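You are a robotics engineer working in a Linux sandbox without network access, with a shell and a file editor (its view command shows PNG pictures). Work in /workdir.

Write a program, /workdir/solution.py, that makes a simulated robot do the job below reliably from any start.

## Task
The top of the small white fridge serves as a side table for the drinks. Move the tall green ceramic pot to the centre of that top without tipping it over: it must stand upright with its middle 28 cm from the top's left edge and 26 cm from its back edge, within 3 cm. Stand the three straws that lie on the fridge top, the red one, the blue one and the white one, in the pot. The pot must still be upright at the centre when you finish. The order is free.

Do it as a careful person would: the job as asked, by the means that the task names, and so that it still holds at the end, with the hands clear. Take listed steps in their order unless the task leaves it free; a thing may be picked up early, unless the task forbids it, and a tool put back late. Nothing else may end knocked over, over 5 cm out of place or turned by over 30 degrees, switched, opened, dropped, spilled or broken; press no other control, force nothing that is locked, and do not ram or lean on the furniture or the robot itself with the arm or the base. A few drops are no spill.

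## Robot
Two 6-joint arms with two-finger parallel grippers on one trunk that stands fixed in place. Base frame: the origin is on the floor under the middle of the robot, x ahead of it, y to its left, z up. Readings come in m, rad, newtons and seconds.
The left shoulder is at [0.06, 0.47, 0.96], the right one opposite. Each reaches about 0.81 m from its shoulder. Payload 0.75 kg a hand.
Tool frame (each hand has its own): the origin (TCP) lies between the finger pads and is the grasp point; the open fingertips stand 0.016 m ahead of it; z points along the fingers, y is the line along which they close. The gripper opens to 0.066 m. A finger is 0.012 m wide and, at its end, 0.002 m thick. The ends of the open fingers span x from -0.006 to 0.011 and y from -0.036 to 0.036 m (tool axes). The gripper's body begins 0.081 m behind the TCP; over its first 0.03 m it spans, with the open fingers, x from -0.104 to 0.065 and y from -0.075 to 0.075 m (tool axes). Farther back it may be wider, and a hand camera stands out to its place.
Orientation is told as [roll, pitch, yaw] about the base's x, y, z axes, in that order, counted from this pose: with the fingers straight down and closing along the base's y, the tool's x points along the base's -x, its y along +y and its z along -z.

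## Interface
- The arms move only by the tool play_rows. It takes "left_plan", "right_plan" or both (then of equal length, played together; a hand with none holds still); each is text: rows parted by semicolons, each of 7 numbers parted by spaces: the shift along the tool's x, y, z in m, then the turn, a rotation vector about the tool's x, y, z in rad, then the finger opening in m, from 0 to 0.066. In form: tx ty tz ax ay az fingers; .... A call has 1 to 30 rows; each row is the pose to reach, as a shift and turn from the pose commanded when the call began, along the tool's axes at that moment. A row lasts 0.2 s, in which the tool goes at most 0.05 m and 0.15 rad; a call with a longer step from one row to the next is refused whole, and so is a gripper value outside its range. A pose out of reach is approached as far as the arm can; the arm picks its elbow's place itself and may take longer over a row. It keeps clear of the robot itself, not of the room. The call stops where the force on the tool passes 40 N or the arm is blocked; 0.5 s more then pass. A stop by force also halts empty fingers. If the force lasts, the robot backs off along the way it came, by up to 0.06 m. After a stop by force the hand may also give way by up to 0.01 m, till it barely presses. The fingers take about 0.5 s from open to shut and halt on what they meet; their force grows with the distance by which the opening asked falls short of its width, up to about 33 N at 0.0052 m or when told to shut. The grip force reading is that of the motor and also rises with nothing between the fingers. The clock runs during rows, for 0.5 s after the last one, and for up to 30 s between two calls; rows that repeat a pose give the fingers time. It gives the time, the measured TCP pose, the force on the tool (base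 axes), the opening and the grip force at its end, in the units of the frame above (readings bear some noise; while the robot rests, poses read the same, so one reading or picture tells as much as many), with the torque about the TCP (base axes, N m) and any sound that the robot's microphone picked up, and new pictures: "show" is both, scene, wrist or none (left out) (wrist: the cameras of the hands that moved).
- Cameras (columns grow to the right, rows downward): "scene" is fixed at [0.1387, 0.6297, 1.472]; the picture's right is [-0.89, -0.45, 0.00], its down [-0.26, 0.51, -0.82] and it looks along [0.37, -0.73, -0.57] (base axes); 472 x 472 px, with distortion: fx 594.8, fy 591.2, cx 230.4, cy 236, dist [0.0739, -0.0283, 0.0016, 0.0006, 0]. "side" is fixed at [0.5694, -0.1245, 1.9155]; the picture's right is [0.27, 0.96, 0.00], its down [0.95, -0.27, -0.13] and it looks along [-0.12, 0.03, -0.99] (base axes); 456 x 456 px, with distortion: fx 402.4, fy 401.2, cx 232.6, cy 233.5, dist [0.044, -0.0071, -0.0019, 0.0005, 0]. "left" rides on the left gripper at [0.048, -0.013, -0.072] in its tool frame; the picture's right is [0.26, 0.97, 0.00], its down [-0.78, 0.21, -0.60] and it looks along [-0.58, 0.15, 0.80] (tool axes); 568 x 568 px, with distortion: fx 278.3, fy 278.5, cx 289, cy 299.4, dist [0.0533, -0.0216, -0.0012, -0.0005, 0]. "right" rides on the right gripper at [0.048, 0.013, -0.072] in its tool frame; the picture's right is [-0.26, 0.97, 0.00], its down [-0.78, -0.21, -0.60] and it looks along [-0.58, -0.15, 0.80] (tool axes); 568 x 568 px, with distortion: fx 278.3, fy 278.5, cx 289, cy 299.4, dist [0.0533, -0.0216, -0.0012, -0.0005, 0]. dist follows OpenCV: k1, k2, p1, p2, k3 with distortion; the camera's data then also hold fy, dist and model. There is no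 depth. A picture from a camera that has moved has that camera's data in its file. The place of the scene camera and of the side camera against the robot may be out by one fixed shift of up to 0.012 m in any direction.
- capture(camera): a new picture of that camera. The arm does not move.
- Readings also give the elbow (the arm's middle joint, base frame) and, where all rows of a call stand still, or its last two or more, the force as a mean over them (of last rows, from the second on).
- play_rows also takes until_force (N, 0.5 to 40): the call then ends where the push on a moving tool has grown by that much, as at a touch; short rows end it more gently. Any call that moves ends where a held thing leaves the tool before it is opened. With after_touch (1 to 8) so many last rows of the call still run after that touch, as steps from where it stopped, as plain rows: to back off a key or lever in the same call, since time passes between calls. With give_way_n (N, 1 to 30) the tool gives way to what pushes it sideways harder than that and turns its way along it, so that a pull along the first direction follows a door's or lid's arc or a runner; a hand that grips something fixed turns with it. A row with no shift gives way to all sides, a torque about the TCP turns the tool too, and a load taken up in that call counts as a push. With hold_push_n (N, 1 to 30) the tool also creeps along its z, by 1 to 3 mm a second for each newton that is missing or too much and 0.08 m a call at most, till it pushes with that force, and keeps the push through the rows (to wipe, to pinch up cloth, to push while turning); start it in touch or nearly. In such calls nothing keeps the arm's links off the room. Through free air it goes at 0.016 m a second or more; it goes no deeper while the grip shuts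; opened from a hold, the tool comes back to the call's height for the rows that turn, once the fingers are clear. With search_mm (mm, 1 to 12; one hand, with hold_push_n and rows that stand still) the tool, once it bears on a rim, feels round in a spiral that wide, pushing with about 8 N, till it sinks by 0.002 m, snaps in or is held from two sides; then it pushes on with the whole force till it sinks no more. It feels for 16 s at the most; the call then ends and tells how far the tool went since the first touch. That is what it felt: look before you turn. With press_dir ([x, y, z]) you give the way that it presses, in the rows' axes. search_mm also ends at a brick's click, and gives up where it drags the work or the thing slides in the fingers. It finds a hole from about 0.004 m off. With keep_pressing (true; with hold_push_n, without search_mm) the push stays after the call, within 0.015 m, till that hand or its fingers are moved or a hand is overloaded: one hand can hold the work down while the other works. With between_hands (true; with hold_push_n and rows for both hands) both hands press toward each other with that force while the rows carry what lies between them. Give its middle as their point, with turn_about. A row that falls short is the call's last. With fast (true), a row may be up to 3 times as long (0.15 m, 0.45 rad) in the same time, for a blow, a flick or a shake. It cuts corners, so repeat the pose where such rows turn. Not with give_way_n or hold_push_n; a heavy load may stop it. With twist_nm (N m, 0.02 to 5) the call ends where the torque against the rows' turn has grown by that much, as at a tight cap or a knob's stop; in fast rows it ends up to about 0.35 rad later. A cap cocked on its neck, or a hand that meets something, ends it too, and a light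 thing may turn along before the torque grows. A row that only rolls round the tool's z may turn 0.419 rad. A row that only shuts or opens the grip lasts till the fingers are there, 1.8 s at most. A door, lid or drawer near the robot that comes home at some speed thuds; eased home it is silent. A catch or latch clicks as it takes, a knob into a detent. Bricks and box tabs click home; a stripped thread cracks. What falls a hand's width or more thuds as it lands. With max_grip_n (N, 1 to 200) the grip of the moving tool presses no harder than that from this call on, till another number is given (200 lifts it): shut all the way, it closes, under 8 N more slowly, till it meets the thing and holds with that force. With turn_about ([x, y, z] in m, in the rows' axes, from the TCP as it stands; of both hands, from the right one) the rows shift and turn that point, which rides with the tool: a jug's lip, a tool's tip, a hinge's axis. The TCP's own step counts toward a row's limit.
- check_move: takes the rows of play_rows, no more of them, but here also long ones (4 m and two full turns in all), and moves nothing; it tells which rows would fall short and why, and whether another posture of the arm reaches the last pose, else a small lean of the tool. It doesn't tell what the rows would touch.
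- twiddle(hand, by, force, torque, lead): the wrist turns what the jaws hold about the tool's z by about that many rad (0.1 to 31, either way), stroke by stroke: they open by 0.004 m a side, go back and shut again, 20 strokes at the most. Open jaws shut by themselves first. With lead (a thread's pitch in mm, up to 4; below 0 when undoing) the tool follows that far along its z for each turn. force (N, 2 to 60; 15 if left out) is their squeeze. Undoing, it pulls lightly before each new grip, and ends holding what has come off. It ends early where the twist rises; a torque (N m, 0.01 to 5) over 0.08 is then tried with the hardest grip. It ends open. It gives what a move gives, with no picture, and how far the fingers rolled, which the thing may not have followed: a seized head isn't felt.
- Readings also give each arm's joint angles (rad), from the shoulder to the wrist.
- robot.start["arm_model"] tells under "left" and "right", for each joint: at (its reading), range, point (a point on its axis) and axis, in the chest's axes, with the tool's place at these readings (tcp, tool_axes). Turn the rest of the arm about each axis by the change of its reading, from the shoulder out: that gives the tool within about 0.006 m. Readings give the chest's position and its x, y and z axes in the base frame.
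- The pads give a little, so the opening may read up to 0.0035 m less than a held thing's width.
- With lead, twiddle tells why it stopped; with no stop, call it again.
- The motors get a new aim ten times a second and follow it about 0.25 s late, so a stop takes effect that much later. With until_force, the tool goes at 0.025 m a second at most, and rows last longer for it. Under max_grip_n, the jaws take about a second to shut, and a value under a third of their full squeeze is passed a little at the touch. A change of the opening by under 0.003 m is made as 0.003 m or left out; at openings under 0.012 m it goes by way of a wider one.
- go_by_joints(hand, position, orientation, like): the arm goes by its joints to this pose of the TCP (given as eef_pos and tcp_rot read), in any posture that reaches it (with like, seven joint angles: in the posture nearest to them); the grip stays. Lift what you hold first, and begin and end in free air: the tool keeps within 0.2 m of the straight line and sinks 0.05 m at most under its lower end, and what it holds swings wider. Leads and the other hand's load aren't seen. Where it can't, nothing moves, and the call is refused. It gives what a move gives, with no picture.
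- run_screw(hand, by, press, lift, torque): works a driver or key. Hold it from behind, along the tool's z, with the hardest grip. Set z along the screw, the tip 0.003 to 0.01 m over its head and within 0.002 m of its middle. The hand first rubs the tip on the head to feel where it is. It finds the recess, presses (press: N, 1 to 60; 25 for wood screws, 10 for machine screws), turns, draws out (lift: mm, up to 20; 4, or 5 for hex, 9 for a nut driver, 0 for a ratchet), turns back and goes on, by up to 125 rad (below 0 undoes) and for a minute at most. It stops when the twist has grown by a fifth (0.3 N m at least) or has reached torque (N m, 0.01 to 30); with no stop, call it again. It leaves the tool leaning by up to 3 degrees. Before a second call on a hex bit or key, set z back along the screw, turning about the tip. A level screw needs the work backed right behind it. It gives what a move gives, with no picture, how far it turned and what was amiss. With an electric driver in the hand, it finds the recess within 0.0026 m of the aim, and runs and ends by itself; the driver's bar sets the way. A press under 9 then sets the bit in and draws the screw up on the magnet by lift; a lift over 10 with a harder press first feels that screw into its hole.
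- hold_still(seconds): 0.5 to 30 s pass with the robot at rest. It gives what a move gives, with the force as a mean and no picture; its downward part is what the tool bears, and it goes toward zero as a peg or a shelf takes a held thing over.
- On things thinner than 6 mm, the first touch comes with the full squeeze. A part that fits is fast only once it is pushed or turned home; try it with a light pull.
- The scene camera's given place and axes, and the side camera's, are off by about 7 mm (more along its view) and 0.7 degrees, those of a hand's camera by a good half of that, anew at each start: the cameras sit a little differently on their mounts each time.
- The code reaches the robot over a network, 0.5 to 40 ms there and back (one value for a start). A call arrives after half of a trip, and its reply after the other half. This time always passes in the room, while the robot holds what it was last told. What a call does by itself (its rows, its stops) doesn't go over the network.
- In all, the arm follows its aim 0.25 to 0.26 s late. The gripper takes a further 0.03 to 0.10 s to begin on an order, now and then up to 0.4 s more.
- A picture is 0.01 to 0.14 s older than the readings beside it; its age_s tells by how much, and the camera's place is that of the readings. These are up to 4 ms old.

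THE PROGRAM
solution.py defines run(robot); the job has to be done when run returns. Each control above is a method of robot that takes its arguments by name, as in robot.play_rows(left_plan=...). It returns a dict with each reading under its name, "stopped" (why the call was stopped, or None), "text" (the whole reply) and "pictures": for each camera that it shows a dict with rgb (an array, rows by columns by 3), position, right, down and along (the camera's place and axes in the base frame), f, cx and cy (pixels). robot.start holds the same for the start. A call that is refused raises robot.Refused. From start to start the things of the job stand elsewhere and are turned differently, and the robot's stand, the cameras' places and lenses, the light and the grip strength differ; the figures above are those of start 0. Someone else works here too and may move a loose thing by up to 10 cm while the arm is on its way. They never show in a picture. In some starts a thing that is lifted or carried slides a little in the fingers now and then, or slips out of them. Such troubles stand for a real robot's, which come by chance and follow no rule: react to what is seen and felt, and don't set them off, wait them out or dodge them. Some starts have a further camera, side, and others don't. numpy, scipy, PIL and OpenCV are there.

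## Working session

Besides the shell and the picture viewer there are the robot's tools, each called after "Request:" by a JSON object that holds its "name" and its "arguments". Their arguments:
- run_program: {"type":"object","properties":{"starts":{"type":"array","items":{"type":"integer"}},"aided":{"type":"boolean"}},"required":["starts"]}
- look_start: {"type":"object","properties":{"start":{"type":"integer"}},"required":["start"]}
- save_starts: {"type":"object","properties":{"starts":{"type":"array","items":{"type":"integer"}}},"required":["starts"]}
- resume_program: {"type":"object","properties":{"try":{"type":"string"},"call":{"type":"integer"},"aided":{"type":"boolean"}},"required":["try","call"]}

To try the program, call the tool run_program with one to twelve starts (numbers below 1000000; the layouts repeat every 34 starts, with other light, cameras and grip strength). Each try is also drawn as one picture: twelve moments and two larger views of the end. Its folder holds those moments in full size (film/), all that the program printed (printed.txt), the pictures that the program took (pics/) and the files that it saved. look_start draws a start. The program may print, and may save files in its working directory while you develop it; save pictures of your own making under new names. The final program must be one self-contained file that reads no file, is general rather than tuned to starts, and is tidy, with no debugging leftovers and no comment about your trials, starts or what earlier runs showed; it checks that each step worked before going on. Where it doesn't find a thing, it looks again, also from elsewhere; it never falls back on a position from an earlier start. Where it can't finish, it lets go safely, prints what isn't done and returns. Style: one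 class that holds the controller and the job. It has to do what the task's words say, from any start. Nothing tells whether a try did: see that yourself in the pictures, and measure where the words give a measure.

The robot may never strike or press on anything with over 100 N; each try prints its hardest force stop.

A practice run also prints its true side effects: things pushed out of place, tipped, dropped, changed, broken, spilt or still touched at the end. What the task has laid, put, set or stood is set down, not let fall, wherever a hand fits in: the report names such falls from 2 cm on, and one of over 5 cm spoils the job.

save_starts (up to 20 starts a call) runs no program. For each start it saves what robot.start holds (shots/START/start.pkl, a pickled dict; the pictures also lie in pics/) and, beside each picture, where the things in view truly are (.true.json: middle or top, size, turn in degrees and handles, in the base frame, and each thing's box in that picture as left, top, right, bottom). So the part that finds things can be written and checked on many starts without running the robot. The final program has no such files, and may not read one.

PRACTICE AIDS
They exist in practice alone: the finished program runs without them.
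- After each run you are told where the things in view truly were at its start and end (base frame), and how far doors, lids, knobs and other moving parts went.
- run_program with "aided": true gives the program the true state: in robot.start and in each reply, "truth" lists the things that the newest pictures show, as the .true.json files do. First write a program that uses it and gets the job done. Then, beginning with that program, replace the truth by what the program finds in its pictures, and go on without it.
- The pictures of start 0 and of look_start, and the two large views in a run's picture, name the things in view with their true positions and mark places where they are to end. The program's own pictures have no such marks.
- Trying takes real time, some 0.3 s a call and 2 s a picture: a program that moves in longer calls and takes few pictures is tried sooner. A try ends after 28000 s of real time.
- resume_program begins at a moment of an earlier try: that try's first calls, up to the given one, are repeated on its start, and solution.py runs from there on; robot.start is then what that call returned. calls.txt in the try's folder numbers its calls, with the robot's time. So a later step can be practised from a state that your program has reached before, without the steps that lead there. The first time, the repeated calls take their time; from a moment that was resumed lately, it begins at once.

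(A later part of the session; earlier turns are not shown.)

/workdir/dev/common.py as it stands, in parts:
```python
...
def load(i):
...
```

```bash
cd /workdir/dev; cat p4_job.py
```

```text
# ---------------------------------------------------------------- the job

class Job:
    """The controller of the two arms, and the job. A step that goes wrong raises RuntimeError."""

    def __init__(self, robot):
        self.robot, self.reading = robot, robot.start
        self.left, self.right = make_arm(robot.start, "left"), make_arm(robot.start, "right")
        self.top = np.array([0.6, -0.08, FRIDGE_HEIGHT, 0.0])
        self.pot = None  # centre of the rim
        self.standing = {}  # colour: two points on that straw in the pot

    # ------------------------------------------------------------ moving

    def pose(self, arm):
        return read_pose(self.reading, arm.name)

    def joints(self, arm):
        return read_joints(self.reading, arm.name)

    def play(self, arm, aims, **options):
        """Command these joint angles one after another, in steps that the robot accepts."""
        steps = [arm.aim]
        for aim in aims:
            count = max(1, *np.ceil(gap(forward(arm, steps[-1]), forward(arm, aim)) / [0.042, 0.125]))
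            steps += list(np.linspace(steps[-1], aim, int(count) + 1)[1:])
        for first in range(1, len(steps), 22):
            origin, axes = forward(arm, arm.aim)
            poses = [forward(arm, q) for q in steps[first:first + 22]]
            rows = [np.r_[(tcp - origin) @ axes, rotvec(axes.T @ turned), arm.opening] for tcp, turned in poses]
            plan = ";".join(" ".join(f"{value:.5f}" for value in row) for row in rows)
            self.reading = self.robot.play_rows(**{arm.name + "_plan": plan}, **options)
            if self.reading["stopped"]:
                arm.aim = self.joints(arm)
                raise RuntimeError(f"the {arm.name} arm was stopped: {self.reading['stopped']}")
            arm.aim = steps[first:first + 22][-1]

    def follow(self, arm, path, pace):
        """Go along path (share of the way -> joints) at pace (m a row), aiming ahead of each joint by its lag."""
        probe = [forward(arm, path(share)) for share in np.linspace(0, 1, 11)]
        distance, angle = sum(map(gap, probe, probe[1:]))
        count = int(np.ceil(1.5 * max(distance, 0.3 * angle, 1e-6) / pace))
        anchor = self.joints(arm)
        lead, way, aims = arm.aim - anchor, np.full(6, -1), []
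        for share in (1 - np.cos(np.pi * np.arange(1, count + 1) / count)) / 2:
            q = path(share)
            moving = np.abs(q - anchor) > 0.002
            way[moving] = (q < anchor)[moving]
            anchor[moving], lead[moving] = q[moving], arm.lag[way[moving], moving]
            aims.append(np.clip(q + lead, *arm.limits))
        self.play(arm, aims)
        moved_joints = way >= 0
        lag = np.clip(arm.aim - self.joints(arm), -0.05, 0.05)
        arm.lag[way[moved_joints], moved_joints] = lag[moved_joints]

    def line(self, arm, pose, pace=GENTLE, within=None):
        """Move straight to pose; with within (m), correct until the TCP reads that close."""
        for _ in range(4 if within else 1):
            start = forward(arm, self.joints(arm))
            path = [inverse(arm, *between(start, pose, share), slack=0) for share in np.linspace(0, 1, 21)]
            if any(q is None for q in path) or np.abs(np.diff(path, axis=0)).max() > 0.5:
                raise RuntimeError(f"the {arm.name} arm can't reach along that line")
            self.follow(arm, interp1d(np.linspace(0, 1, 21), path, axis=0), pace)
            if within and np.all(gap(self.pose(arm), pose) < [within, 0.03]):
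                return

    def headroom(self, arm, pose):
        """How far the hand at pose, with a straw that it holds, stays over all that lies under it."""
        points = HAND_POINTS if arm.load != "straw" else np.vstack([HAND_POINTS, np.linspace(*arm.held, 12)])
        points = pose[0] + points @ pose[1].T
        local = (points - self.top[:3]) @ about_z(self.top[3])
        ground = np.where(local[:, 1] > LEFT + 0.02, COUNTER_THINGS, POT_HEIGHT if self.pot is None else 0.0)
        if self.pot is not None:
            straws = [(point, 0.02) for line in self.standing.values() for point in np.linspace(*line, 5)]
            for point, radius in [(self.pot, RIM_OUTER + 0.012)] + straws:
                ground = np.maximum(ground, (level_distance(points, point) < radius) * (point[2] - self.top[2]))
        return np.min(local[:, 2] - ground)

    def swing(self, arm, pose):
        """Go to pose by the joints, in an arc high enough to clear everything."""
        start, end = self.joints(arm), inverse(arm, *pose, slack=0)
        if end is None:
            raise RuntimeError(f"the {arm.name} arm can't reach that pose")
        if np.abs(end - start).max() < 0.03:
            return

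        def arc(height):
            return lambda share: start + share * (end - start) - height * np.sin(np.pi * share) * np.eye(6)[1]

        def room(height):
            shares = np.linspace(0.1, 0.9, 25)
            return min(min(self.headroom(arm, forward(arm, arc(height)(share))) for share in shares), 0.035)

        self.follow(arm, arc(max((0, 0.1, 0.2, 0.3, 0.45), key=lambda height: room(height) - 0.01 * height)), BRISK)

    def touch_down(self, arm, height):
        """Sink in small steps until the TCP, at about this height, stops following."""
        heights = [self.pose(arm)[0][2]]
        while heights[-1] > height - 0.025 and len(heights) < 24:
            aim = inverse(arm, *raised(forward(arm, arm.aim), -0.003), slack=0)
            if aim is None:
                break
            self.play(arm, [aim])
            heights.append(self.pose(arm)[0][2])
            if len(heights) > 2 and heights[-3] - heights[-1] < 0.002 and heights[-1] < height + 0.014:
                return
        raise RuntimeError("no touch where the top should be")

    def grip(self, arm, opening, **options):
        arm.opening = opening
        self.play(arm, [arm.aim], **options)

    def holds(self, arm):
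        return 0.0008 < self.reading[arm.name + "_grip_width"] < 0.012

    def rest(self, arm):
        """The left hand waits over the counter, the right one where it overlooks the top."""
        arm.opening = WIDE_OPEN
        if arm is self.left:
            self.swing(arm, (np.array([0.30, 0.58, self.top[2] + 0.29]), tool_axes(0.4, 0)))
        else:
            self.swing(arm, self.overview(arm, (-0.20, -0.21, 0.38), (-0.02, -0.10, 0)))

    # ------------------------------------------------------------ looking

    def overview(self, arm, eye, target):
        """The looking pose for eye and target, given from the pot's place; eye is drawn in until it's in reach."""
        eye, target = top_to_base(self.top, np.array([eye, target]))
        poses = [looking_pose(arm, eye + share * (arm.shoulder + 0.3 * UP - eye), target)
                 for share in np.arange(0, 0.5, 0.05)]
        return next((pose for pose in poses if reaches(arm, pose)), poses[-1])

    def view_of(self, camera, picture):
        if camera not in ("left", "right"):
            return make_view(picture)
        return make_view(picture, (*read_pose(self.reading, camera), self.reading[camera + "_grip_width"]))

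    def look(self, camera):
        return self.view_of(camera, self.robot.capture(camera=camera)["pictures"][camera])

    def look_at_top(self, camera):
        """A new view whose camera has been fitted to the top's edges, or None."""
        fit = register(self.look(camera), self.top, 1e-10 * np.eye(4))
        return fit and fit[0]

    def find_top(self):
        spread, pictures = np.diag([0.15, 0.15, 0.01, 0.1]) ** 2, self.robot.start["pictures"]
        found = False
        for camera in ("scene", "right", "left", "side"):
            fit = camera in pictures and register(self.view_of(camera, pictures[camera]), self.top, spread)
            if fit:
                _, self.top, spread, _ = fit
                found = True
        if not found:
            raise RuntimeError("the fridge top isn't seen")

    def surveys(self):
        """Fitted views of the top, the handiest first."""
        self.rest(self.left)
        self.rest(self.right)
        for camera in ("right", "side", "scene"):
            view = camera in self.robot.start["pictures"] and self.look_at_top(camera)
            if view:
                yield view
        for arm, eye, target in ((self.left, (-0.20, 0.22, 0.38), (-0.02, 0.02, 0)),
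                                 (self.right, (-0.28, 0.0, 0.36), (0, 0.02, 0)),
                                 (self.right, (-0.06, -0.30, 0.30), (0.06, -0.10, 0)),
                                 (self.left, (-0.33, 0.10, 0.33), (-0.12, 0, 0))):
            self.swing(arm, self.overview(arm, eye, target))
            view = self.look_at_top(arm.name)
            self.rest(arm)
            if view:
                yield view

    def find_pot(self):
        """Locate the pot's rim, from two views that agree if there are such."""
        rims = []
        for view in self.surveys():
            rim = find_rim(view, self.top)
            if rim is not None:
                agreeing = [other for other in rims if level_distance(rim, other) < 0.015]
                rims.append(rim)
                if agreeing:
                    rims = agreeing + [rim]
                    break
        else:
            rims = rims[:1]
        if not rims:
            raise RuntimeError("the pot isn't seen upright on the top")
        self.pot = np.r_[np.mean(rims, 0)[:2], self.top[2] + POT_HEIGHT]

    def find_straw(self, colour):
        for view in self.surveys():
            ends = find_lying(view, self.top, colour, pot=self.pot) if view.on_hand or colour != "white" else None
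            if ends is not None:
                return ends
        raise RuntimeError(f"the {colour} straw isn't seen on the top")

    def watch_pot(self, azimuth):
        """A level look at the pot from the left hand, toward azimuth, with the camera fitted to the rim."""
        poses = (looking_pose(self.left, self.pot - distance * heading(azimuth) + height * UP, self.pot + 0.06 * UP, roll)
                 for roll in (0, -np.pi / 2) for height in (0.15, 0.12) for distance in (0.28, 0.31))
        pose = next((pose for pose in poses if reaches(self.left, pose)), None)
        if pose is None:
            return None
        self.swing(self.left, pose)
        view = self.look("left")
        fit = register(view, self.top, 1e-10 * np.eye(4))
        view = fit[0] if fit else view
        rim = find_rim(view, self.top, self.pot)
        return view if rim is None else moved(view, shift=self.pot - rim)

    def sight(self, colour, start, end, slack):
        """Measure an upright straw from two sides: its line abreast of start and end, and where it ends."""
        sightings = []
        for azimuth in np.radians([-75, -15, -45]):
            view = self.watch_pot(azimuth)
            found = view and find_upright(view, self.top, colour, start, end, slack)
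            if found:
                sightings.append((view.position, *found))
            if len(sightings) == 2:
                line = triangulate(sightings, start, end)
                return line, [nearest_on_line(line, sighting[0], sighting[3]) for sighting in sightings]
        return None

    # ------------------------------------------------------------ the pot

    def pot_tilt(self, arm, rims, side):
        """The least tilt of the fingers with which the arm can hold the pot at all these places, or None."""
        for tilt in np.radians(np.arange(10, 57, 2)):
            grasps = [rim_grasp(arm, rim, tilt, side) for rim in rims]
            if all(reaches(arm, grasp, raised(grasp, POT_LIFT), drawn_back(grasp, 0.10)) for grasp in grasps):
                return tilt
        return None

    def plan_pot(self):
        """The arm, tilt, side and destination of the next carry: to the centre, or into the right arm's reach."""
        goal = self.top[:3] + POT_HEIGHT * UP
        plans = []
        for side in (1, -1):
            tilt = self.pot_tilt(self.right, [self.pot, goal], side)
            if tilt is not None:
                plans.append((tilt - np.radians(48), self.right, tilt, side, goal))
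            for x in (-0.14, -0.10):
                for y in (0.02, 0.06, 0.10):
                    relay = top_to_base(self.top, np.array([x, y, POT_HEIGHT]))
                    tilts = self.pot_tilt(self.left, [self.pot, relay], side), self.pot_tilt(self.right, [relay], side)
                    if None not in tilts:
                        plans.append((0.05 + 0.1 * max(tilts), self.left, tilts[0], side, relay))
        if not plans:
            raise RuntimeError("the pot is out of reach")
        return min(plans, key=lambda plan: plan[0])[1:]

    def move_pot(self):
        arm, tilt, side, destination = self.plan_pot()
        rim = self.pot
        arm.opening = 0.045
        self.swing(arm, drawn_back(rim_grasp(arm, rim, tilt, side), 0.10))
        for distance in (0.04, 0.0):
            seen = find_rim(self.look(arm.name), self.top, rim)
            if seen is None or np.linalg.norm(seen - rim) > (0.035 if distance else 0.015):
                raise RuntimeError("the pot isn't where it was")
            rim = seen
            self.line(arm, drawn_back(rim_grasp(arm, rim, tilt, side), distance), within=0.004)
        self.grip(arm, 0.0, max_grip_n=200)
        if not self.holds(arm):
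            raise RuntimeError("the fingers missed the pot's wall")
        arm.load = "pot"
        tcp, axes = self.pose(arm)
        swivel = about_z(bearing(destination - arm.shoulder) - bearing(rim - arm.shoulder))
        placed = rim + destination - self.pot + swivel @ (tcp - rim), swivel @ axes
        self.line(arm, raised((tcp, axes), POT_LIFT), SLOW, within=0.005)
        self.line(arm, raised(placed, POT_LIFT), GENTLE, within=0.004)
        self.line(arm, raised(placed, 0.010), SLOW)
        self.touch_down(arm, tcp[2])
        self.grip(arm, 0.04)
        arm.load, self.pot = None, destination
        self.line(arm, drawn_back(raised(self.pose(arm), 0.02), 0.07))

    # ------------------------------------------------------------ the straws

    def insertion(self, held, azimuth, aside=0.0):
        """Poses for a held straw: hanging over the pot, and leaning away from the hand just over its floor."""
        away, middle = heading(azimuth), self.pot + aside * heading(azimuth + np.pi / 2)
        foot = middle - 0.007 * away + (POT_FLOOR + 0.004 - POT_HEIGHT) * UP
        return (straw_pose(held, middle + 0.025 * UP, -UP, azimuth),
                straw_pose(held, foot, unit(-UP - 0.17 * away), azimuth))

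    def plan_straw(self, ends):
        """How the right hand best takes this straw: (ends, the held one first; inset, tilt, skew; azimuth at the pot)."""
        arm, plans = self.right, []
        radial = bearing(self.pot - arm.shoulder)
        for order, inset, tilt, skew in product((1, -1), (0.04, 0.06, 0.025), np.radians([10, 15, 5, 20, 25, 30]),
                                                np.radians([0, -7, 7])):
            grasp = straw_grasp(ends[::order], inset, tilt, skew)
            if not reaches(arm, grasp, raised(grasp, 0.03), drawn_back(grasp, 0.10)):
                continue
            if self.headroom(arm, raised(grasp, 0.001)) < 0:
                continue
            held = (ends[::order] - grasp[0]) @ straw_grasp(ends[::order], inset, tilt, 0)[1]
            for offset in np.radians([20, 10, 30, 0, -10, -20]):
                if reaches(arm, *self.insertion(held, radial + offset)):
                    cost = 20 * abs(inset - 0.04) + abs(tilt - 0.2) + 3 * abs(skew) + 0.5 * abs(offset - 0.35)
                    plans.append((cost, ends[::order], (inset, tilt, skew), radial + offset))
                    break
        if not plans:
            raise RuntimeError("the straw is out of reach")
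        return min(plans, key=lambda plan: plan[0])[1:]

    def pick_straw(self, arm, colour, ends, style):
        arm.opening = WIDE_OPEN
        self.swing(arm, drawn_back(straw_grasp(ends, *style), 0.10))
        for distance in (0.035, 0.012):
            seen = find_lying(self.look(arm.name), self.top, colour, ends, 0.04 if distance > 0.02 else 0.02, self.pot)
            if seen is None:
                raise RuntimeError(f"the {colour} straw isn't where it was")
            ends = seen
            grasp = straw_grasp(ends, *style)
            arm.opening = 0.045 if distance > 0.02 else 0.03
            self.line(arm, raised(grasp, distance), within=0.003)
        self.touch_down(arm, grasp[0][2])
        self.grip(arm, 0.0, max_grip_n=STRAW_GRIP)
        if not self.holds(arm):
            raise RuntimeError(f"the fingers missed the {colour} straw")
        tcp, axes = self.pose(arm)
        held = (ends - [0, 0, grasp[0][2] - tcp[2]] - tcp) @ axes
        arm.load, arm.held = "straw", held * [1, 0, 1]
        self.line(arm, drawn_back(raised(self.pose(arm), 0.03), 0.07))

    def stand_straw(self, colour):
        arm = self.right
        ends, style, azimuth = self.plan_straw(self.find_straw(colour))
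        self.pick_straw(arm, colour, ends, style)
        aside = (0.0, 0.012, -0.012)[len(self.standing)]
        hover, _ = self.insertion(arm.held, azimuth, aside)
        self.swing(arm, hover)
        self.line(arm, hover, within=0.004)
        tcp, axes = self.pose(arm)
        upper, tip = tcp + arm.held @ axes.T
        along = unit(tip - upper)
        found = self.sight(colour, upper + (style[0] + 0.02) * along, tip, (0.025, 0.06))
        if found:
            line, tips = found
            tip, along = np.mean(tips, 0), unit(line[1] - line[0])
            arm.held = (np.array([tip - STRAW_LENGTH * along, tip]) - tcp) @ axes
        hover, inside = self.insertion(arm.held, azimuth, aside)
        self.line(arm, hover, within=0.003)
        self.look("left")
        self.line(arm, between(hover, inside, 0.5), SLOW, within=0.003)
        self.look("left")
        self.line(arm, inside, SLOW, within=0.003)
        self.look("left")
        self.grip(arm, 0.03)
        arm.load = None
        self.line(arm, drawn_back(raised(self.pose(arm), 0.02), 0.08))
        found = self.sight(colour, self.pot, self.pot + 0.085 * UP, (0.03, 0.085))
        self.standing[colour] = found[0] if found else np.array([self.pot, self.pot + 0.09 * UP + 0.07 * heading(azimuth)])

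    # ------------------------------------------------------------ the whole

    def run(self):
        self.find_top()
        for _ in range(5):
            self.find_pot()
            if level_distance(self.pot, self.top[:3]) < 0.012:
                break
            self.move_pot()
        for colour in ("white", "red", "blue"):
            self.stand_straw(colour)
        self.find_pot()


def run(robot):
    Job(robot).run()
```

```bash
cd /workdir/dev; cat harness.py build.py parts.py; cat exp6.py pr1.py pr2.py
```

```text
# ================================================================ development harness
import pickle as _pk, time as _tm, traceback as _tb
np.set_printoptions(suppress=True, linewidth=220, precision=4)
_LOG = []
_plain_run = run
def _fmt(v):
    if v is None: return 'None'
    if isinstance(v, SimpleNamespace): return getattr(v, 'name', 'view')
    if isinstance(v, (tuple, list)): return '(' + ','.join(_fmt(x) for x in v) + ')'
    if isinstance(v, np.ndarray): return '' if v.shape in ((3, 3), (4, 4)) else str(np.round(v, 4).tolist()).replace(' ', '')
    if isinstance(v, float): return '%.4f' % v
    return str(v)
class _Rec:
    def __init__(s, r): s._r = r; s.start = r.start; s.Refused = r.Refused; s.n = 0; s.t = 0; s.pic = -1
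    def __getattr__(s, name):
        f = getattr(s._r, name)
        def g(**kw):
            out = f(**kw); s.n += 1; s.t = out.get('t', s.t)
            _LOG.append(('call', s.n, name, kw, out))
            if out.get('stopped'): _trace('   STOP', s.n, out['stopped'], '|', out['text'][:300].replace('\n', ' '))
            return out
        return g
def run(robot):
    import builtins
    _out = open('trace.txt', 'w')
    globals()['_trace'] = lambda *a: (builtins.print(*a, file=_out), _out.flush())
    rec = _Rec(robot); G = globals()
    def wrap_fn(name):
        f = G[name]
        def g(*a, **k):
            t = _tm.process_time(); out = f(*a, **k)
            _LOG.append(('fn', rec.n, name, (a[0].position, a[0].axes, a[1:], k), None if name == 'register' else out))
            shown = out if name != 'register' or out is None else np.round(np.degrees(out[3]), 1)
            _trace('  #%d %s %s -> %s (%.1fs)' % (rec.n, name, _fmt([x for x in a[2:3] if isinstance(x, str)]), _fmt(shown), _tm.process_time() - t))
            return out
        G[name] = g
    def wrap_m(name, after=None):
        f = getattr(Job, name, None)
        if f is None: return
        def g(self, *a, **k):
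            if after is None: _trace('#%d t=%.0f %s %s' % (rec.n, rec.t, name, _fmt(a)))
            n0 = rec.n
            out = f(self, *a, **k)
            if after and rec.n > n0: _trace('  #%d %s %s' % (rec.n, name, after(self, a, out, rec.n - n0)))
            _LOG.append(('job', rec.n, name, dict(top=self.top, pot=self.pot, standing=dict(self.standing), held=getattr(self.right, 'held', None)), None))
            return out
        setattr(Job, name, g)
    def moved_(self, a, out, n):
        arm, pose = a[:2]; p = self.pose(arm)
        return '%s n=%d p=%s err=%s %.1fdeg F=%s g=%s' % (arm.name[0], n, _fmt(p[0]), np.round((p[0] - pose[0]) * 1e3, 1), np.degrees(gap(p, pose)[1]), self.reading[arm.name + '_force'], self.reading[arm.name + '_grip_width'])
    def state_(self, a, out, n):
        arm = a[0]; return '%s n=%d p=%s F=%s g=%s/%s arg=%s' % (arm.name[0], n, _fmt(self.pose(arm)[0]), self.reading[arm.name + '_force'], self.reading[arm.name + '_grip_width'], self.reading[arm.name + '_grasp_force'], _fmt(a[1:]))
    for n in ('register', 'find_rim', 'find_lying', 'find_upright'): wrap_fn(n)
    for n in ('line', 'swing'): wrap_m(n, moved_)
    for n in ('touch_down', 'grip'): wrap_m(n, state_)
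    wrap_m('sight', lambda self, a, out, n: '%s prior %s -> %s' % (a[0], _fmt(a[1:3]), _fmt(out)))
    wrap_m('find_pot', lambda self, a, out, n: 'pot %s top %s' % (_fmt(self.pot), _fmt(self.top)))
    for n in ('move_pot', 'stand_straw', 'pick_straw', 'shift_straw', 'recover', 'find_straw'): wrap_m(n)
    G['print'] = lambda *a: (builtins.print(*a), _trace('PRINT', *a))
    try:
        _plain_run(rec)
    except Exception:
        _tb.print_exc(file=__import__('sys').stdout)
    finally:
        print('calls', rec.n, 't', rec.t)
        _pk.dump(dict(start=robot.start, log=_LOG), open('log.pkl', 'wb'))
import sys
from parts import source
s=source()
if 'final' not in sys.argv: s+=open('/workdir/dev/harness.py').read()
compile(s,'solution.py','exec')
open('/workdir/solution.py','w').write(s); print(len(s.splitlines()),'lines')
import sys
sys.dont_write_bytecode=True
PARTS=['p0_head.py','p1_view.py','p2_things.py','p3_arm.py','p4_job.py']
def source(n=5): return ''.join(open('/workdir/dev/'+p).read() for p in PARTS[:n])

def _run(self):
    self.find_top(); arm=self.right; out=[]; D=[]
    T=self.robot.start['truth']; self.pot=np.array(next(t['centre'] for t in T if t['name']=='straw cup'))+[0,0,.047]
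    def order(*ws,**k):
        t=self.reading['t']; r=self.robot.play_rows(right_plan=';'.join('0 0 0 0 0 0 %.5f'%(w*1e-3) for w in ws),**k); self.reading=r; arm.opening=ws[-1]*1e-3
        p=self.pose(arm)[0]; S=[s for s in r['truth'] if s['name']=='straw']
        s=min(S,key=lambda s:abs(s['centre'][1]-p[1])) if S else None
        return dict(a=ws[-1],w=r['right_grip_width']*1e3,f=r['right_grasp_force'],stop=r['stopped'],dt=r['t']-t,z=p[2]*1e3-860,y=p[1]*1e3,flat=bool(s and s['centre'][2]<.8525 and s['foot_top_z'][0]<.8495),s=s)
    self.rest(self.left); self.rest(self.right)
    for k in range(3): order(*[14,5.5]*8)
    def down(step): self.play(arm,[inverse(arm,*raised(forward(arm,arm.aim),-step),slack=0)]); return self.pose(arm)[0][2]
    for (colour,rel),par in zip((('white',(-.002,-.23)),('blue',(-.022,-.16)),('red',(-.022,-.09))),PARS):
        c=self.top[:3]+[*rel,.003]; ends=c+np.outer([-.5,.5],[STRAW_LENGTH,0,0])
        style=next((.04,t,k) for t,k in ((.12,0),(.15,0),(.2,0),(.3,-.1)) if k or reaches(arm,straw_grasp(ends,.04,t,k),drawn_back(straw_grasp(ends,.04,t,k),.1)))
        arm.opening = WIDE_OPEN
        self.swing(arm, drawn_back(straw_grasp(ends, *style), 0.10))
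        for distance in (0.035, 0.012):
            seen = find_lying(self.look(arm.name), self.top, colour, ends, 0.04 if distance > 0.02 else 0.02, self.pot)
            if seen is not None and level_distance(seen.mean(0),ends.mean(0))<.03: ends=seen
            grasp = straw_grasp(ends, *style)
            arm.opening = 0.045 if distance > 0.02 else 0.03
            self.line(arm, raised(grasp, distance), within=0.003)
        zs=[self.pose(arm)[0][2]]
        while len(zs)<40:
            zs.append(down(.003 if zs[-1]>.872 else .001))
            if len(zs)>3 and zs[-1]<.8685 and zs[-3]-zs[-1]<.0005: break
        rows=protocol(self,arm,order,down,par); D.append((colour,par,zs[-1],rows))
        f=lambda d:'%.1f>%.1f/%.1f dt%.1f z%.1f%s'%(d['a'],d['w'],d['f'],d['dt'],d['z'],'!' if d['stop'] else '')
        out.append('%s %s n=%d held=%d %s %s'%(colour,par,len(rows),sum(d['f']>.9 and d['w']<5.8 for d in rows),'FLAT' if rows[-1]['flat'] else 'ok',' | '.join(map(f,rows[-3:])) if rows[-1]['flat'] else ''))
        order(20,max_grip_n=200)
        self.line(arm, drawn_back(raised(self.pose(arm), 0.03), 0.07))
    print('\n'.join(out)); _pk.dump(D,open('cyc.pkl','wb'))
Job.run=_run
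def protocol(self,arm,order,down,par):
    A,W,k=par; rows=[order(20)]
    for n in range(80):
        rows.append(order(W))
        if rows[-1]['flat']: break
        rows.append(order(A,**k))
        if rows[-1]['flat']: break
    return rows
PARS=((6.2,14,{}),(5.9,14,{}),(5.9,14,dict(max_grip_n=2)))
def protocol(self,arm,order,down,par):
    rng=np.random.default_rng(int(abs(self.pose(arm)[0][1])*1e6)); rows=[]; notes=[]
    for trial in range(7):
        if trial:
            p=self.pose(arm); yaw=np.radians(7)*(1 if trial%2 else -1)*rng.uniform(.5,1)
            if trial==1: base=p
            g=(np.r_[p[0][:2],base[0][2]]+[0,rng.uniform(-.003,.003),0],about_z(yaw*(.7 if trial==1 else 1))@p[1])
            self.line(arm,raised(p,.02)); self.line(arm,raised(g,.022)); self.line(arm,raised(g,.010),within=.003)
            zs=[self.pose(arm)[0][2]]
            while len(zs)<40:
                zs.append(down(.003 if zs[-1]>.872 else .001))
                if len(zs)>3 and zs[-1]<.8685 and zs[-3]-zs[-1]<.0005: break
        narrowest=14; n0=len(rows); rows.append(order(20)); yaw0=rows[-1]['s']['yaw']
        for n in range(60):
            floor=min(5.05+.4*(narrowest-5.4),narrowest-.35) if par else 4.9
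            d=order(14,floor+1); rows.append(d); narrowest=min(narrowest,d['w'])
            if d['flat'] or d['f']>=.7 and d['w']-d['f']/6.3<=5.4: break
        if d['flat']: break
        p=self.pose(arm); dyaw=(d['s']['yaw']-yaw0+90)%180-90
        try: self.line(arm,raised(p,.025),SLOW); e=order(d['a']); r=self.robot.hold_still(seconds=15); self.reading=r; e2=order(d['a'])
        except RuntimeError as err: notes.append('STOP'); e=e2=order(d['a'])
        notes.append('n%d %+.0f %.1f/%.1f>%.1f/%.1f t%d>%d'%(n+1,dyaw,d['w'],d['f'],e2['w'],e2['f'],e['s']['tilt'],e2['s']['tilt'])+('' if e2['s']['centre'][2]>.856 else ' LOST'))
        self.line(arm,raised(p,.004),SLOW); rows.append(order(30))
        if rows[-1]['flat']: break
    print(' ; '.join(notes))
    return rows
PARS=(1,1,1)
```

```bash
cd /workdir; ls runs; for d in runs/00[7-9]* runs/01[0-6]*; do echo "== $d"; head -c 900 $d/printed.txt; echo; done | cut -c1-260 | head -150
```

```text
003_start4
004_start4
004_start9
005_start2
006_start2
007_start2
008_start2
009_start1
009_start12
009_start16
009_start5
010_start1
010_start12
010_start5
011_start12
011_start2
011_start5
012_start16
012_start5
013_start1
013_start16
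013_start5
014_start16
015_start16
016_start1
016_start16
016_start2
016_start5
017_start1
017_start12
017_start16
017_start2
017_start5
018_start1
018_start12
018_start16
018_start5
== runs/007_start2
['stopped', 'text', 't', 'left_eef_pos', 'left_tcp_rot', 'left_force', 'left_moment', 'left_grip_width', 'left_grasp_force', 'left_joint angles', 'left_elbow', 'right_eef_pos', 'right_tcp_rot', 'right_force', 'right_moment', 'right_grip_width', 'right_grasp_fo
(0.016,) {} 54.7 0.0159 0.1 [0.5317, -0.283, 0.8669] None
(0.012,) {} 56.0 0.0125 0.5 [0.5315, -0.2813, 0.8668] None
(0.009,) {} 56.7 0.0093 1.5 [0.5314, -0.2807, 0.8667] None
(0.006,) {} 57.6 0.0064 1.2 [0.5315, -0.2812, 0.8667] None
(0.012,) {} 58.3 0.0125 0.1 [0.5317, -0.2832, 0.8667] None
(0.005,) {} 59.2 0.0055 1.1 [0.5316, -0.2818, 0.8666] None
(0.005,) {} 59.9 0.0052 1.2 [0.5316, -0.2818, 0.8666] None
(0.012,) {} 60.9 0.0119 0.1 [0.5319, -0.2838, 0.8667] None
(0.0045,) {} 61.8 
== runs/008_start2
(0.018, 0.014, 0.011) {} 55.2 0.0113 1.3 [0.5316, -0.2805, 0.8669] [-0.4, 1.8, 6.0] None
(0.007,) {} 55.9 0.0075 0.7 [0.5315, -0.28, 0.8669] [4.5, 3.6, 6.4] None
(0.0035,) {} 57.5 0.0035 0.9 [0.5315, -0.281, 0.8669] [2.3, 1.6, 2.4] stopped in row 1 (right hand): the held thing left the tool; the commanded pose is now the measured one
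(0.0035,) {} 58.2 0.0035 1.0 [0.5315, -0.2809, 0.8669] [2.5, 1.4, 1.7] None
(0.0035, 0.0035, 0.0035, 0.0035, 0.0035, 0.0035) {} 60.0 0.0035 0.6 [0.5196, -0.283, 0.9101] [-1.5, -0.6, -9.5] None
(0.0035,) {} 60.7 0.0035 0.6 [0.5197, -0.2828, 0.9105] [-1.4, -1.9, -8.7] None

== runs/009_start1
white z=0.8669  12:12.5/0.4  5.5:6.0/0.0  5.0:4.7/0.7  4.5:4.2/1.0  4.0:4.2/0.7  3.5:3.9/0.0  3.0:3.1/0.1  2.5:2.6/0.4
blue z=0.8669  12:12.0/0.3  5.5:6.0/0.1  5.0:5.5/0.6  4.5:4.2/1.3  4.0:3.9/1.0  3.5:3.6/2.7  3.0:3.4/3.5  2.5:2.6/3.1
red z=0.8670  12:11.7/0.0  5.5:4.9/0.1  5.0:4.4/0.0  4.5:3.9/0.1  4.0:4.9/0.0  3.5:3.6/0.3  3.0:3.1/0.0  2.5:2.9/1.5
calls 108 t 143.7

== runs/009_start12
white z=0.8805  12:12.2/0.1  5.5:6.1/0.0  5.0:5.8/0.0  4.5:3.5/0.0  4.0:3.8/0.0  3.5:3.8/0.1  3.0:3.8/0.0  2.5:2.9/0.1
blue z=0.8661  12:13.1/2.8  5.5:7.0/2.8  5.0:5.1/1.0  4.5:5.4/0.0  4.0:4.5/0.1  3.5:3.2/0.3  3.0:2.9/1.1  2.5:STOP 2.6/2.5
red z=0.8660  12:13.1/3.7  5.5:6.7/3.2  5.0:4.5/0.1  4.5:3.8/0.1  4.0:3.8/0.2  3.5:3.8/0.1  3.0:3.5/0.1  2.5:2.6/3.2
calls 100 t 142.1

== runs/009_start16
white z=0.8666  12:12.2/0.0  5.5:5.9/2.0  5.0:STOP 5.0/1.7
blue z=0.8668  12:12.2/0.1  5.5:STOP 5.2/1.6
red z=0.8667  12:12.2/0.9  5.5:5.9/1.3  5.0:STOP 5.0/1.7
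calls 64 t 99.2

== runs/009_start5
white z=0.8662  12:13.6/3.4  5.5:6.2/2.9  5.0:3.9/0.1  4.5:3.9/0.1  4.0:4.8/0.1  3.5:3.7/0.0  3.0:3.0/0.9  2.5:2.8/2.4
blue z=0.8663  12:13.1/3.6  5.5:7.6/4.0  5.0:5.7/0.0  4.5:3.7/0.1  4.0:3.2/0.5  3.5:3.0/0.7  3.0:3.9/0.1  2.5:2.3/2.4
red z=0.8665  12:13.1/5.7  5.5:6.9/5.2  5.0:4.1/0.0  4.5:4.4/0.7  4.0:5.1/0.1  3.5:3.9/0.2  3.0:3.7/0.3  2.5:2.8/1.6
calls 95 t 132.5

== runs/010_start1
white N=5 z=0.8670 up: 0.5 2.7 |  1.8/19.2(3.0)  0.0/23.1(3.9)  0.0/4.6(3.9)  0.0/18.6(3.8)  0.0/19.4(3.7)  0.0/19.8(3.9)
blue N=3.5 z=0.8672 up: 0.3 1.3 |  2.6/10.4(1.4)  0.0/14.5(2.7) FLAT [0.848, 0.855]
red N=7 z=0.8673 up: 0.9 |  2.1/12.3(1.6)  0.0/17.3(4.1)  0.0/5.9(4.0)  0.0/19.6(4.0)  0.0/3.9(4.0)  0.0/3.7(4.0)
calls 107 t 133.3

== runs/010_start12
white N=5 z=0.8650 up: 0.2 1.1 |  0.0/6.5(1.4)  0.0/19.3(1.4)  0.0/19.1(1.3)  0.0/18.9(1.2)  0.0/19.3(1.2)  0.0/1.1(1.2)
blue N=3.5 z=0.8661 up: 0.1 0.4 0.5 2.2 | STOP  0.0/5.8(2.8)  0.0/18.7(3.2)  0.0/19.3(3.1) FLAT [0.848, 0.855]
red N=7 z=0.8661 up: 0.2 0.3 1.3 |  1.6/7.8(1.6)  1.3/19.4(1.8)  0.0/14.4(3.5) FLAT [0.848, 0.855]
calls 107 t 137.9

== runs/010_start5
white N=5 z=0.8662 up: 0.1 0.4 0.7 |  1.2/33.5(1.1)  1.8/7.2(1.4)  1.2/32.7(1.6)  0.0/15.3(3.4) FLAT [0.848, 0.855]
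blue N=3.5 z=0.8665 up: 0.2 0.4 0.5 0.3 0.7 |  1.8/31.3(1.6)  0.0/16.1(3.8)  0.0/19.2(4.3)  0.0/19.5(4.3)  0.0/19.4(4.2)  0.0/19.4(4.0)
red N=7 z=0.8665 up: 0.2 0.9 |  1.4/17.5(1.7)  1.6/11.7(1.6) FLAT [0.849, 0.855]
calls 94 t 123.5

== runs/011_start12

== runs/011_start2

== runs/011_start5

== runs/012_start16

== runs/012_start5

== runs/013_start1
warm: 5.7/0.1 t19 4.9/0.1 t25 4.9/0.1 t32 5.2/0.1 t42
white z=14.6 11.6 9.8 8.4 8.2 7.0 7.0 7.0
  [10.7 6.2>7.0/0.1] [9.6 6.1>6.0/0.0] [9.6 6.0>6.8/0.1] [9.4 5.9>5.7/1.2] [8.8 5.8>6.0/0.1] [9.6 5.7>6.2/0.0] [9.9 5.6>5.7/0.1] [8.8 5.5>5.2/1.2 L5.0 z6.3 h7] [9.6 5.4>5.7/0.1] [8.6 5.3>5.2/1.1 L5.0 z6.7 h7] [9.6 5.2>4.9/0.1 L4.9 z6.5 h6] [9.6 5.1>4.7/0.0 L4.
blue z=17.8 15.2 12.1 8.1 7.6 7.1 7.0 6.9
  [10.7 6.2>7.0/1.2] [9.6 6.1>6.0/0.0] [9.6 6.0>5.2/0.2 L5.2 z6.5 h6] [9.9 5.9>5.7/0.0] [8.8 5.8>5.5/0.2 L5.5 z6.6 h6] [9.9 5.7>5.5/0.2 L5.5 z6.6 h6] [10.1 5.6>5.2/0.4 L5.1 z6.5 h6]
== runs/013_start16
warm: 6.5/0.1 t14 5.9/0.1 t20 5.8/0.1 t29 5.6/0.0 t36
white z=13.7 10.5 9.3 8.9 7.7 6.7 6.5 6.5
  [10.6 6.2>6.1/0.1] [9.9 6.1>5.8/0.0] [9.5 6.0>6.7/0.1] [9.4 5.9>6.5/0.1] [10.4 5.8>5.6/0.0] [9.2 5.7>5.9/0.0] [10.1 5.6>4.7/0.0 L4.7 z6.8 h6] [9.4 5.5>5.4/0.1 L5.4 z6.5 h5] [10.4 5.4>4.9/0.1 L4.9 z6.5 h5] [9.5 5.3>5.9/0.1] [10.1 5.2>5.6/0.1] [9.2 5.1>4.3/0.1
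blue z=17.4 14.3 11.0 8.7 8.5 6.8 6.7 6.6
  [10.3 6.2>5.8/1.1] [8.8 6.1>7.0/0.0] [10.1 6.0>6.1/0.0] [10.1 5.9>5.9/0.9] [9.7 5.8>5.9/0.3] [9.7 5.7>5.2/1.1 L5.0 z6.8 h6] [10.4 5.6>5.2/1.8 L4.9 z6.9 h6] [10.3 5.5>6.5/
== runs/013_start5
warm: 4.6/0.1 t12 4.8/0.1 t19 4.6/0.0 t26 5.7/0.1 t33
white z=13.8 10.1 9.2 8.3 7.6 6.4 6.4 6.3
  [10.1 6.2>7.6/4.8] [10.3 6.1>6.4/0.0] [10.6 6.0>6.9/0.2] [9.9 5.9>6.0/0.1] [9.9 5.8>5.7/1.2] [9.7 5.7>5.3/1.1 L5.1 z6.5 h7] [10.3 5.6>5.3/2.1 L5.0 z6.5 h7] [10.3 5.5>5.3/1.6 L5.0 z6.5 h7] [10.3 5.4>5.3/1.4 L5.1 z6.4 h7] [10.1 5.3>5.1/1.5 L4.9 z6.4 h7] [9.9 5
blue z=13.0 10.0 8.8 7.8 7.2 6.7 6.7
  [10.6 6.2>6.7/1.3] [10.3 6.1>6.9/0.1] [9.7 6.0>5.3/1.2 L5.1 z6.5 h7] [10.3 5.9>6.9/0.1] [9.7 5.8>6.7/0.0] [9.2 5.7>6.0/0.5] [9.9 5.6>6.0/0.9] [9.9 5.
== runs/014_start16
['every row is in reach', 'pictures', 'stopped', 'text', 'truth']
Traceback (most recent call last):
  File "solution.py", line 12, in run
    r=robot.capture(camera='right'); out+=' %.2f:%.1f/%.1f'%(r['t']-t0,r['right_grip_width']*1e3,r['right_grasp_force'])
                                                             ~^^^^^
KeyError: 't'

== runs/015_start16
['pictures', 'stopped', 'taken', 'text'] taken {'position': array([ 0.3417, -0.2131,  1.1177]), 'right': array([ 0.2558,  0.9667, -0.0084]), 'down': array([ 0.7812, -0.2016,  0.5908]), 'along': array([ 0.5695, -0.1576, -0.8068]), 'f': 278.3, 'cx': 289.0, 'cy':
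66>5: 1.20:5.4  2.40:5.4
66>5: 1.20:5.0  2.40:5.0
45>5: 0.70:5.9  1.70:5.9
66>20: 1.20:20.2  2.20:20.2
20>5: 0.80:4.3  1.80:4.3
10>5: 1.20:4.9  2.20:4.9
8>5: 1.20:5.6  2.20:5.6
6>5: 0.70:5.6  1.70:5.6
30 20 0.70:30.4>19.4 0.90:30.4>19.4 0.70:30.4>19.4 0.90:30.4>19.4
30 12 0.70:30.4>12.4 0.90:30.4>12.4 0.90:30.4>12.4 0.90:30.4>12.4
30 10 0.90:30.4>10.4 0.90:30.4>10.4 0.70:30.4>10.4 0.90:30.4>10.4
30 8 0.90:30.4>7.0 0.90:30.1>7.9 0.90:30.1>7.9 0.90:30.1>7.9
30 5 0.90:30.1>4.0 0.90:30.1>4.1 0.90:30.1>4.1 0.90:30.1>4.1
1
== runs/016_start1
white tilt 0.05 M=13 z0=7.1 z=8.4
  [12.5 L5.32>5.5/0.4 -1-6 0-6] [13.3 L4.96>5.2/1.9 -1-6 0-6] z=7.1
blue tilt 0.05 M=30 z0=7.6 z=8.2
  [29.9 L5.35>4.7/0.1 -2-5 -2-5] z=7.4
red tilt 0.05 M=12 z0=8.0 z=8.8
  [11.7 L5.40>5.7/1.1 0-7 0-6] [11.7 L5.12>6.0/0.1 -1-7 -1-7] z=12.7
calls 469 t 458.5

== runs/016_start16
white tilt 0.05 M=13 z0=9.2 z=9.3
  [12.8 L5.48>5.6/0.1 -2-5 -1-5] z=6.8
blue tilt 0.05 M=30 z0=7.3 z=8.0
  [29.7 L5.44>5.8/0.5 -1-6 -1-7] z=7.1
red tilt 0.20 M=12 z0=6.9 z=6.9
  [11.7 L5.40>5.8/0.9 0-7 0-6] [12.2 L4.96>5.2/1.4 0-6 0-6] [12.2 L4.56>5.0/1.5 -1-6 -2-5] z=7.2
calls 297 t 320.0

== runs/016_start2
white tilt 0.05 M=13 z0=6.1 z=7.3
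  [13.3 L5.45>5.2/1.5 0-6 0-6] [13.3 L5.08>5.2/1.3 -1-6 0-6] [13.6 L4.80>4.6/0.1 -2-5 -2-5] z=6.4
blue tilt 0.05 M=30 z0=6.6 z=8.0
  [29.9 L5.60>5.2/0.2 -1-5 -1-5] z=6.5
red tilt 0.05 M=12 z0=7.1 z=8.5
  [11.9 L5.60>5.8/0.2 0-7 0-6] z=12.9
calls 628 t 590.0

== runs/016_start5
white tilt 0.05 M=13 z0=6.0 z=7.3
  [12.6 L5.56>5.5/0.6 -1-7 -1-7] z=6.8
blue tilt 0.05 M=30 z0=6.4 z=7.3
  [29.7 L5.47>5.3/0.6 0-6 0-6] [30.4 L5.04>5.1/1.7 -1-7 0-6] [30.1 L4.63>4.8/1.8 -1-7 -1-6] z=7.0
red tilt 0.05 M=12 z0=6.2 z=6.3
```

```bash
cd /workdir/dev; cat > td.py <<'E'
import pickle,sys,glob,numpy as np
for d in sorted(glob.glob('../runs/01[78]*'))[:int(sys.argv[1])]:
    L=pickle.load(open(d+'/log.pkl','rb'))['log']
    seq=[];n=0
    for e in L:
        if e[0]!='call' or e[2]!='play_rows' or 'right_plan' not in e[3]: continue
        rows=e[3]['right_plan'].split(';'); v=np.array(rows[0].split(),float)
        s=np.linalg.norm(v[:3])
        if len(rows)==1 and (abs(s-.003)<1e-4 or abs(s-.001)<1e-4) and v[2]>0: seq.append((s,e[4]['right_eef_pos'][2],e[4]['right_force'][2]))
        else:
            if len(seq)>2 and n<7:
                n+=1;print(d[-9:],'%.1f'%(z0*1e3-860),' '.join(('%.1f'%(z*1e3-860))+("'" if s>.002 else '') for s,z,f in seq))
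            seq=[]; z0=e[4]['right_eef_pos'][2]
E
python3 -B td.py 9
```

```text
17_start1 20.7 17.5' 14.9' 12.3' 9.7' 8.7 7.3 7.1 7.1
17_start1 23.7 20.2' 17.0' 14.2' 10.8' 8.8 8.2 7.7 7.6 7.6
17_start1 21.8 19.1' 15.6' 12.5' 9.2' 8.1 8.0 7.9
7_start12 21.2 18.0' 15.0' 11.1' 10.0 9.0 7.8 7.5 7.3 6.4 6.3 6.2
7_start12 20.1 17.3' 14.2' 11.7' 9.4 8.8 8.6 6.8 6.2 6.1 6.0
7_start12 20.5 17.7' 15.1' 12.0' 11.0 9.9 8.9 7.9 7.0 6.3 6.3 6.2
7_start16 17.6 15.1' 13.7' 10.7' 10.6 10.3 10.0 8.4 7.3 7.1 6.9
7_start16 16.9 13.5' 10.3' 10.0 8.6 7.4 7.2 7.2
7_start16 15.1 11.1' 10.7 10.2 9.6 9.4 8.1 6.8 6.7 6.6
17_start2 24.3 24.7' 25.2' 25.6' 24.2' 21.9' 22.1' 20.8' 20.0' 19.9' 17.1' 15.5' 13.2' 9.4' 8.1 6.8 6.7 6.7
17_start2 23.4 20.8' 18.4' 16.0' 12.9' 8.9' 8.1 7.3 6.6 6.5 6.4
17_start2 24.2 21.0' 15.6' 13.8' 11.6' 10.6 9.9 8.7 6.9 6.6 6.6
17_start5 13.9 9.5' 8.5 8.2 7.1 6.4 6.3 6.3
17_start5 6.4 6.5 6.5 6.4
17_start5 12.7 11.2' 9.6 8.4 8.4 8.1
18_start1 23.0 23.4' 23.7' 22.9' 20.8' 19.0' 17.7' 15.5' 14.5' 14.2' 13.6' 13.2' 11.1' 10.6 10.4 9.2 7.9 7.2 7.1 7.0
18_start1 18.8 18.1' 16.6' 13.5' 10.3' 9.7 9.3 8.0 7.3 7.2 7.1
18_start1 21.5 18.0' 15.7' 13.1' 9.2' 8.6 7.4 7.1 7.0
18_start1 19.2 16.4' 13.0' 11.0' 9.4 9.2 7.7 6.9 6.9 6.8
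18_start1 20.0 16.3' 14.3' 11.3' 10.0 9.1 7.8 7.5 6.8 6.7 6.6
18_start1 19.2 15.9' 13.4' 11.3' 10.0 9.7 7.0 6.9 6.8
18_start1 20.5 18.0' 14.5' 11.1' 10.5 9.3 8.2 7.0 6.9 6.9
8_start12 20.9 16.5' 14.6' 12.0' 10.6 10.0 8.8 7.8 6.9 6.4 6.3 6.2
8_start12 19.9 17.0' 14.2' 10.7' 9.8 9.0 8.1 7.0 6.0 5.9 5.9
8_start12 19.6 16.3' 13.7' 10.6' 9.8 8.5 7.7 6.6 6.1 6.0 5.9
8_start12 17.6 14.9' 12.2' 8.7' 8.0 6.2 5.8 5.7
8_start12 19.8 17.3' 13.7' 10.6' 9.6 8.7 7.7 6.9 5.9 5.8 5.7
8_start12 21.2 18.3' 15.4' 12.3' 8.8' 7.9 7.2 6.1 5.9 5.8
8_start12 21.1 17.7' 14.2' 11.5' 10.2 9.7 8.3 7.3 6.7 6.0 5.9 5.8
8_start16 16.8 15.8' 13.9' 11.3' 10.3 9.2 8.4 7.2 6.9 6.9
8_start16 19.7 16.6' 14.3' 10.8' 10.5 9.2 7.8 7.5 7.0 6.9 6.9
8_start16 19.3 16.5' 14.3' 11.1' 9.8 7.8 7.0 6.8 6.7
8_start16 21.8 17.3' 15.0' 11.6' 9.6 9.3 8.5 7.3 7.1 7.0
8_start16 20.5 18.1' 15.3' 11.6' 10.1 8.7 7.9 6.9 6.8 6.7
8_start16 19.7 16.1' 13.2' 10.3' 9.0 7.2 7.0 6.8
8_start16 21.4 19.0' 15.8' 12.5' 9.1' 7.9 7.0 7.0 6.9
18_start5 14.2 10.1' 9.1 8.0 6.9 6.6 6.5
18_start5 21.0 16.7' 14.1' 12.0' 10.6 9.6 8.5 8.0 6.3 6.2 6.1
18_start5 19.8 16.7' 14.2' 11.0' 9.7 9.3 7.5 6.4 6.3 6.2
18_start5 17.6 15.4' 12.1' 9.9' 8.3 7.5 6.5 6.5 6.4
18_start5 18.7 15.4' 12.1' 9.0' 8.2 7.2 6.5 6.4 6.3
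18_start5 18.0 15.1' 12.7' 9.5' 7.5 6.5 6.4 6.4
18_start5 20.0 16.8' 13.8' 10.7' 9.4 8.3 7.1 6.7 6.6
```

```bash
cd /workdir/dev; cat > cy2.py <<'E'
import pickle,sys,glob,numpy as np
for d in sorted(glob.glob('../runs/017*')):
    D=pickle.load(open(d+'/cyc.pkl','rb'))
    for colour,par,z,rows in D[:2]:
        s=''
        for a,b in list(zip(rows[1::2],rows[2::2]))[:26]: s+=' %.1f>%.1f/%.0f'%(a['w'],b['w'],b['f']*10)
        print(d[-8:],par[0],s)
E
python3 -B cy2.py
```

```text
7_start1 6.2  13.8>6.0/14 13.8>6.0/14 13.5>7.0/1 13.5>7.0/0 13.8>5.5/3 13.5>6.8/0 13.5>6.8/0 13.0>6.0/4 13.3>6.5/0 13.5>6.8/1 13.0>5.7/2 13.0>5.7/1 13.3>6.2/0 13.3>6.2/1 13.5>5.5/7 13.5>6.5/1 13.5>6.5/0 13.5>6.5/0 12.7>5.7/2 12.5>5.5/7 13.8>5.7/4 12.5>5.5/8 13.3>6.5/0 13.8>5.7/1 13.0>5.7/3 12.7>5.7/2
7_start1 5.9  13.8>6.0/10 13.8>6.0/7 13.8>5.5/3 12.7>5.7/9 13.0>6.0/0 13.0>6.0/0 13.3>6.2/0 13.5>5.2/11 13.5>6.5/1 13.8>5.5/5 12.5>5.2/11 13.8>5.7/1 13.0>5.7/0 13.0>5.7/0 12.7>5.5/4 13.3>6.5/0 13.8>5.5/6 12.5>5.2/12 13.5>5.5/3 13.5>6.5/0 13.0>6.0/1 13.0>5.7/1 13.0>6.0/0 13.5>6.5/1 13.5>5.5/3 13.5>6.5/1
_start12 6.2  14.7>6.1/15 13.4>5.4/11 13.4>7.0/1 14.1>6.1/0 14.1>6.1/1 14.1>6.1/0 14.1>6.1/0 14.1>6.1/0 14.1>6.1/1 14.1>6.4/0 14.4>6.4/1 13.4>7.0/0 13.8>5.8/1 13.8>5.8/1 13.8>5.8/0 13.8>6.1/1 14.1>6.1/1 14.1>6.1/1 14.1>6.1/0 14.1>6.1/1 14.1>6.4/1 14.4>6.4/1 13.4>7.0/1 14.1>6.1/1 13.8>6.1/3 13.8>6.1/9
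_start12 5.9  14.1>7.0/23 13.4>5.4/16 14.4>5.4/12 14.4>6.7/1 13.8>5.8/13 13.4>5.4/7 14.4>5.4/12 14.4>6.7/1 13.4>5.4/13 14.4>5.4/12 14.4>6.7/1 13.8>5.8/11 13.4>5.4/18 14.4>5.4/19 14.4>6.7/0 13.4>5.4/8 13.4>5.4/15 14.4>6.7/1 13.8>5.8/7 13.8>5.8/4 13.8>5.8/5 13.8>6.1/3 14.1>6.1/6 14.1>6.1/3 14.1>6.1/2 14.1>6.1/0
_start16 6.2  13.7>6.1/24 13.9>5.8/10 13.9>5.8/0 13.7>5.6/5 13.7>7.2/8 14.0>6.3/1 14.2>6.7/1 13.7>7.2/0 14.2>6.5/0 14.4>6.8/3 13.9>5.8/7 13.7>5.8/2 13.7>5.6/8 13.7>7.2/2 14.0>6.1/1 14.2>6.5/0 14.6>7.0/0 14.0>5.9/1 14.0>5.9/9 14.0>5.9/1 14.0>5.9/2 14.0>5.9/0 14.0>6.1/6 14.0>6.1/1 14.2>6.3/0 14.2>6.7/7
_start16 5.9  14.2>5.9/0
7_start2 6.2  15.4>7.8/31 13.3>7.5/30 13.3>8.1/38 13.9>7.0/29 13.6>7.5/11 13.3>7.0/15 13.9>6.1/13 13.9>5.8/6 13.6>7.2/0 13.6>5.8/21 13.6>5.8/16 13.3>7.5/21 13.9>6.4/12 13.9>6.1/8 13.6>5.8/19 13.6>7.2/13 13.9>6.4/4 13.9>6.4/7 13.9>6.4/19 13.3>7.2/17 13.6>6.1/10 13.6>7.8/24 13.3>7.0/9 13.6>7.5/6 13.9>7.0/23 13.6>7.5/17
7_start2 5.9  14.2>7.2/13 13.9>6.4/12 13.9>6.4/12 13.9>6.4/18 13.6>6.1/15 13.6>5.8/16 13.0>6.7/9 12.8>6.1/12 13.6>5.8/17 13.0>6.4/6 13.9>6.1/20 13.3>7.0/9 13.3>6.7/9 13.0>6.4/8 13.6>5.8/15 13.3>6.7/7 12.8>6.1/10 13.3>7.0/2 13.0>6.4/11 13.6>5.8/13 13.0>6.4/12 13.6>5.8/13 13.3>7.0/10 13.3>6.4/4 13.6>5.8/12 12.8>6.1/16
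7_start5 6.2  14.5>7.6/17 14.0>6.2/0 14.0>6.2/0 14.5>6.7/0 13.8>5.5/9 13.8>5.5/13 13.6>7.1/2 14.0>6.2/0 14.3>6.7/0 13.6>5.5/6 13.6>7.1/1 14.0>6.0/0 14.0>6.2/0 14.0>6.2/0 14.3>6.4/1 14.3>6.4/1 14.5>6.9/2 13.8>5.7/4 13.8>5.7/11 13.8>5.7/5 13.6>5.5/13 13.6>7.1/1 14.0>6.2/0 14.3>6.7/1 13.6>7.1/4 14.3>6.2/0
7_start5 5.9  14.3>6.9/17 13.8>5.5/8 13.6>5.3/6 14.5>6.9/0 13.8>5.7/11 13.8>5.5/3 13.6>5.5/16 14.5>5.3/12 14.3>6.4/1 13.6>5.3/8 14.3>6.7/2 13.6>5.5/7 13.6>5.3/16 14.3>6.4/0 13.6>5.3/12 14.3>6.7/0 13.6>5.5/7 14.5>6.9/1 13.8>5.7/8 13.6>5.5/2 14.5>6.9/1 13.8>5.7/2 13.8>5.5/7 13.6>5.3/11 14.3>6.7/1 13.6>5.3/10
```

```bash
cd /workdir/dev; grep -v register ../runs/006_start2/trace.txt | cut -c1-200 | sed -n 1,75p; python3 -B -c "
import pickle,numpy as np
s=pickle.load(open('../shots/2/start.pkl','rb')); print(np.array(s['arm_model']['right']['range']).T)"
```

```text
[[-3.05433 -1.81514  0.       0.03491 -3.05433 -1.8326  -3.05433]
 [ 3.05433  1.22173  0.       3.10669  3.05433  2.19911  3.05433]]grep: ../runs/006_start2/trace.txt: No such file or directory
```

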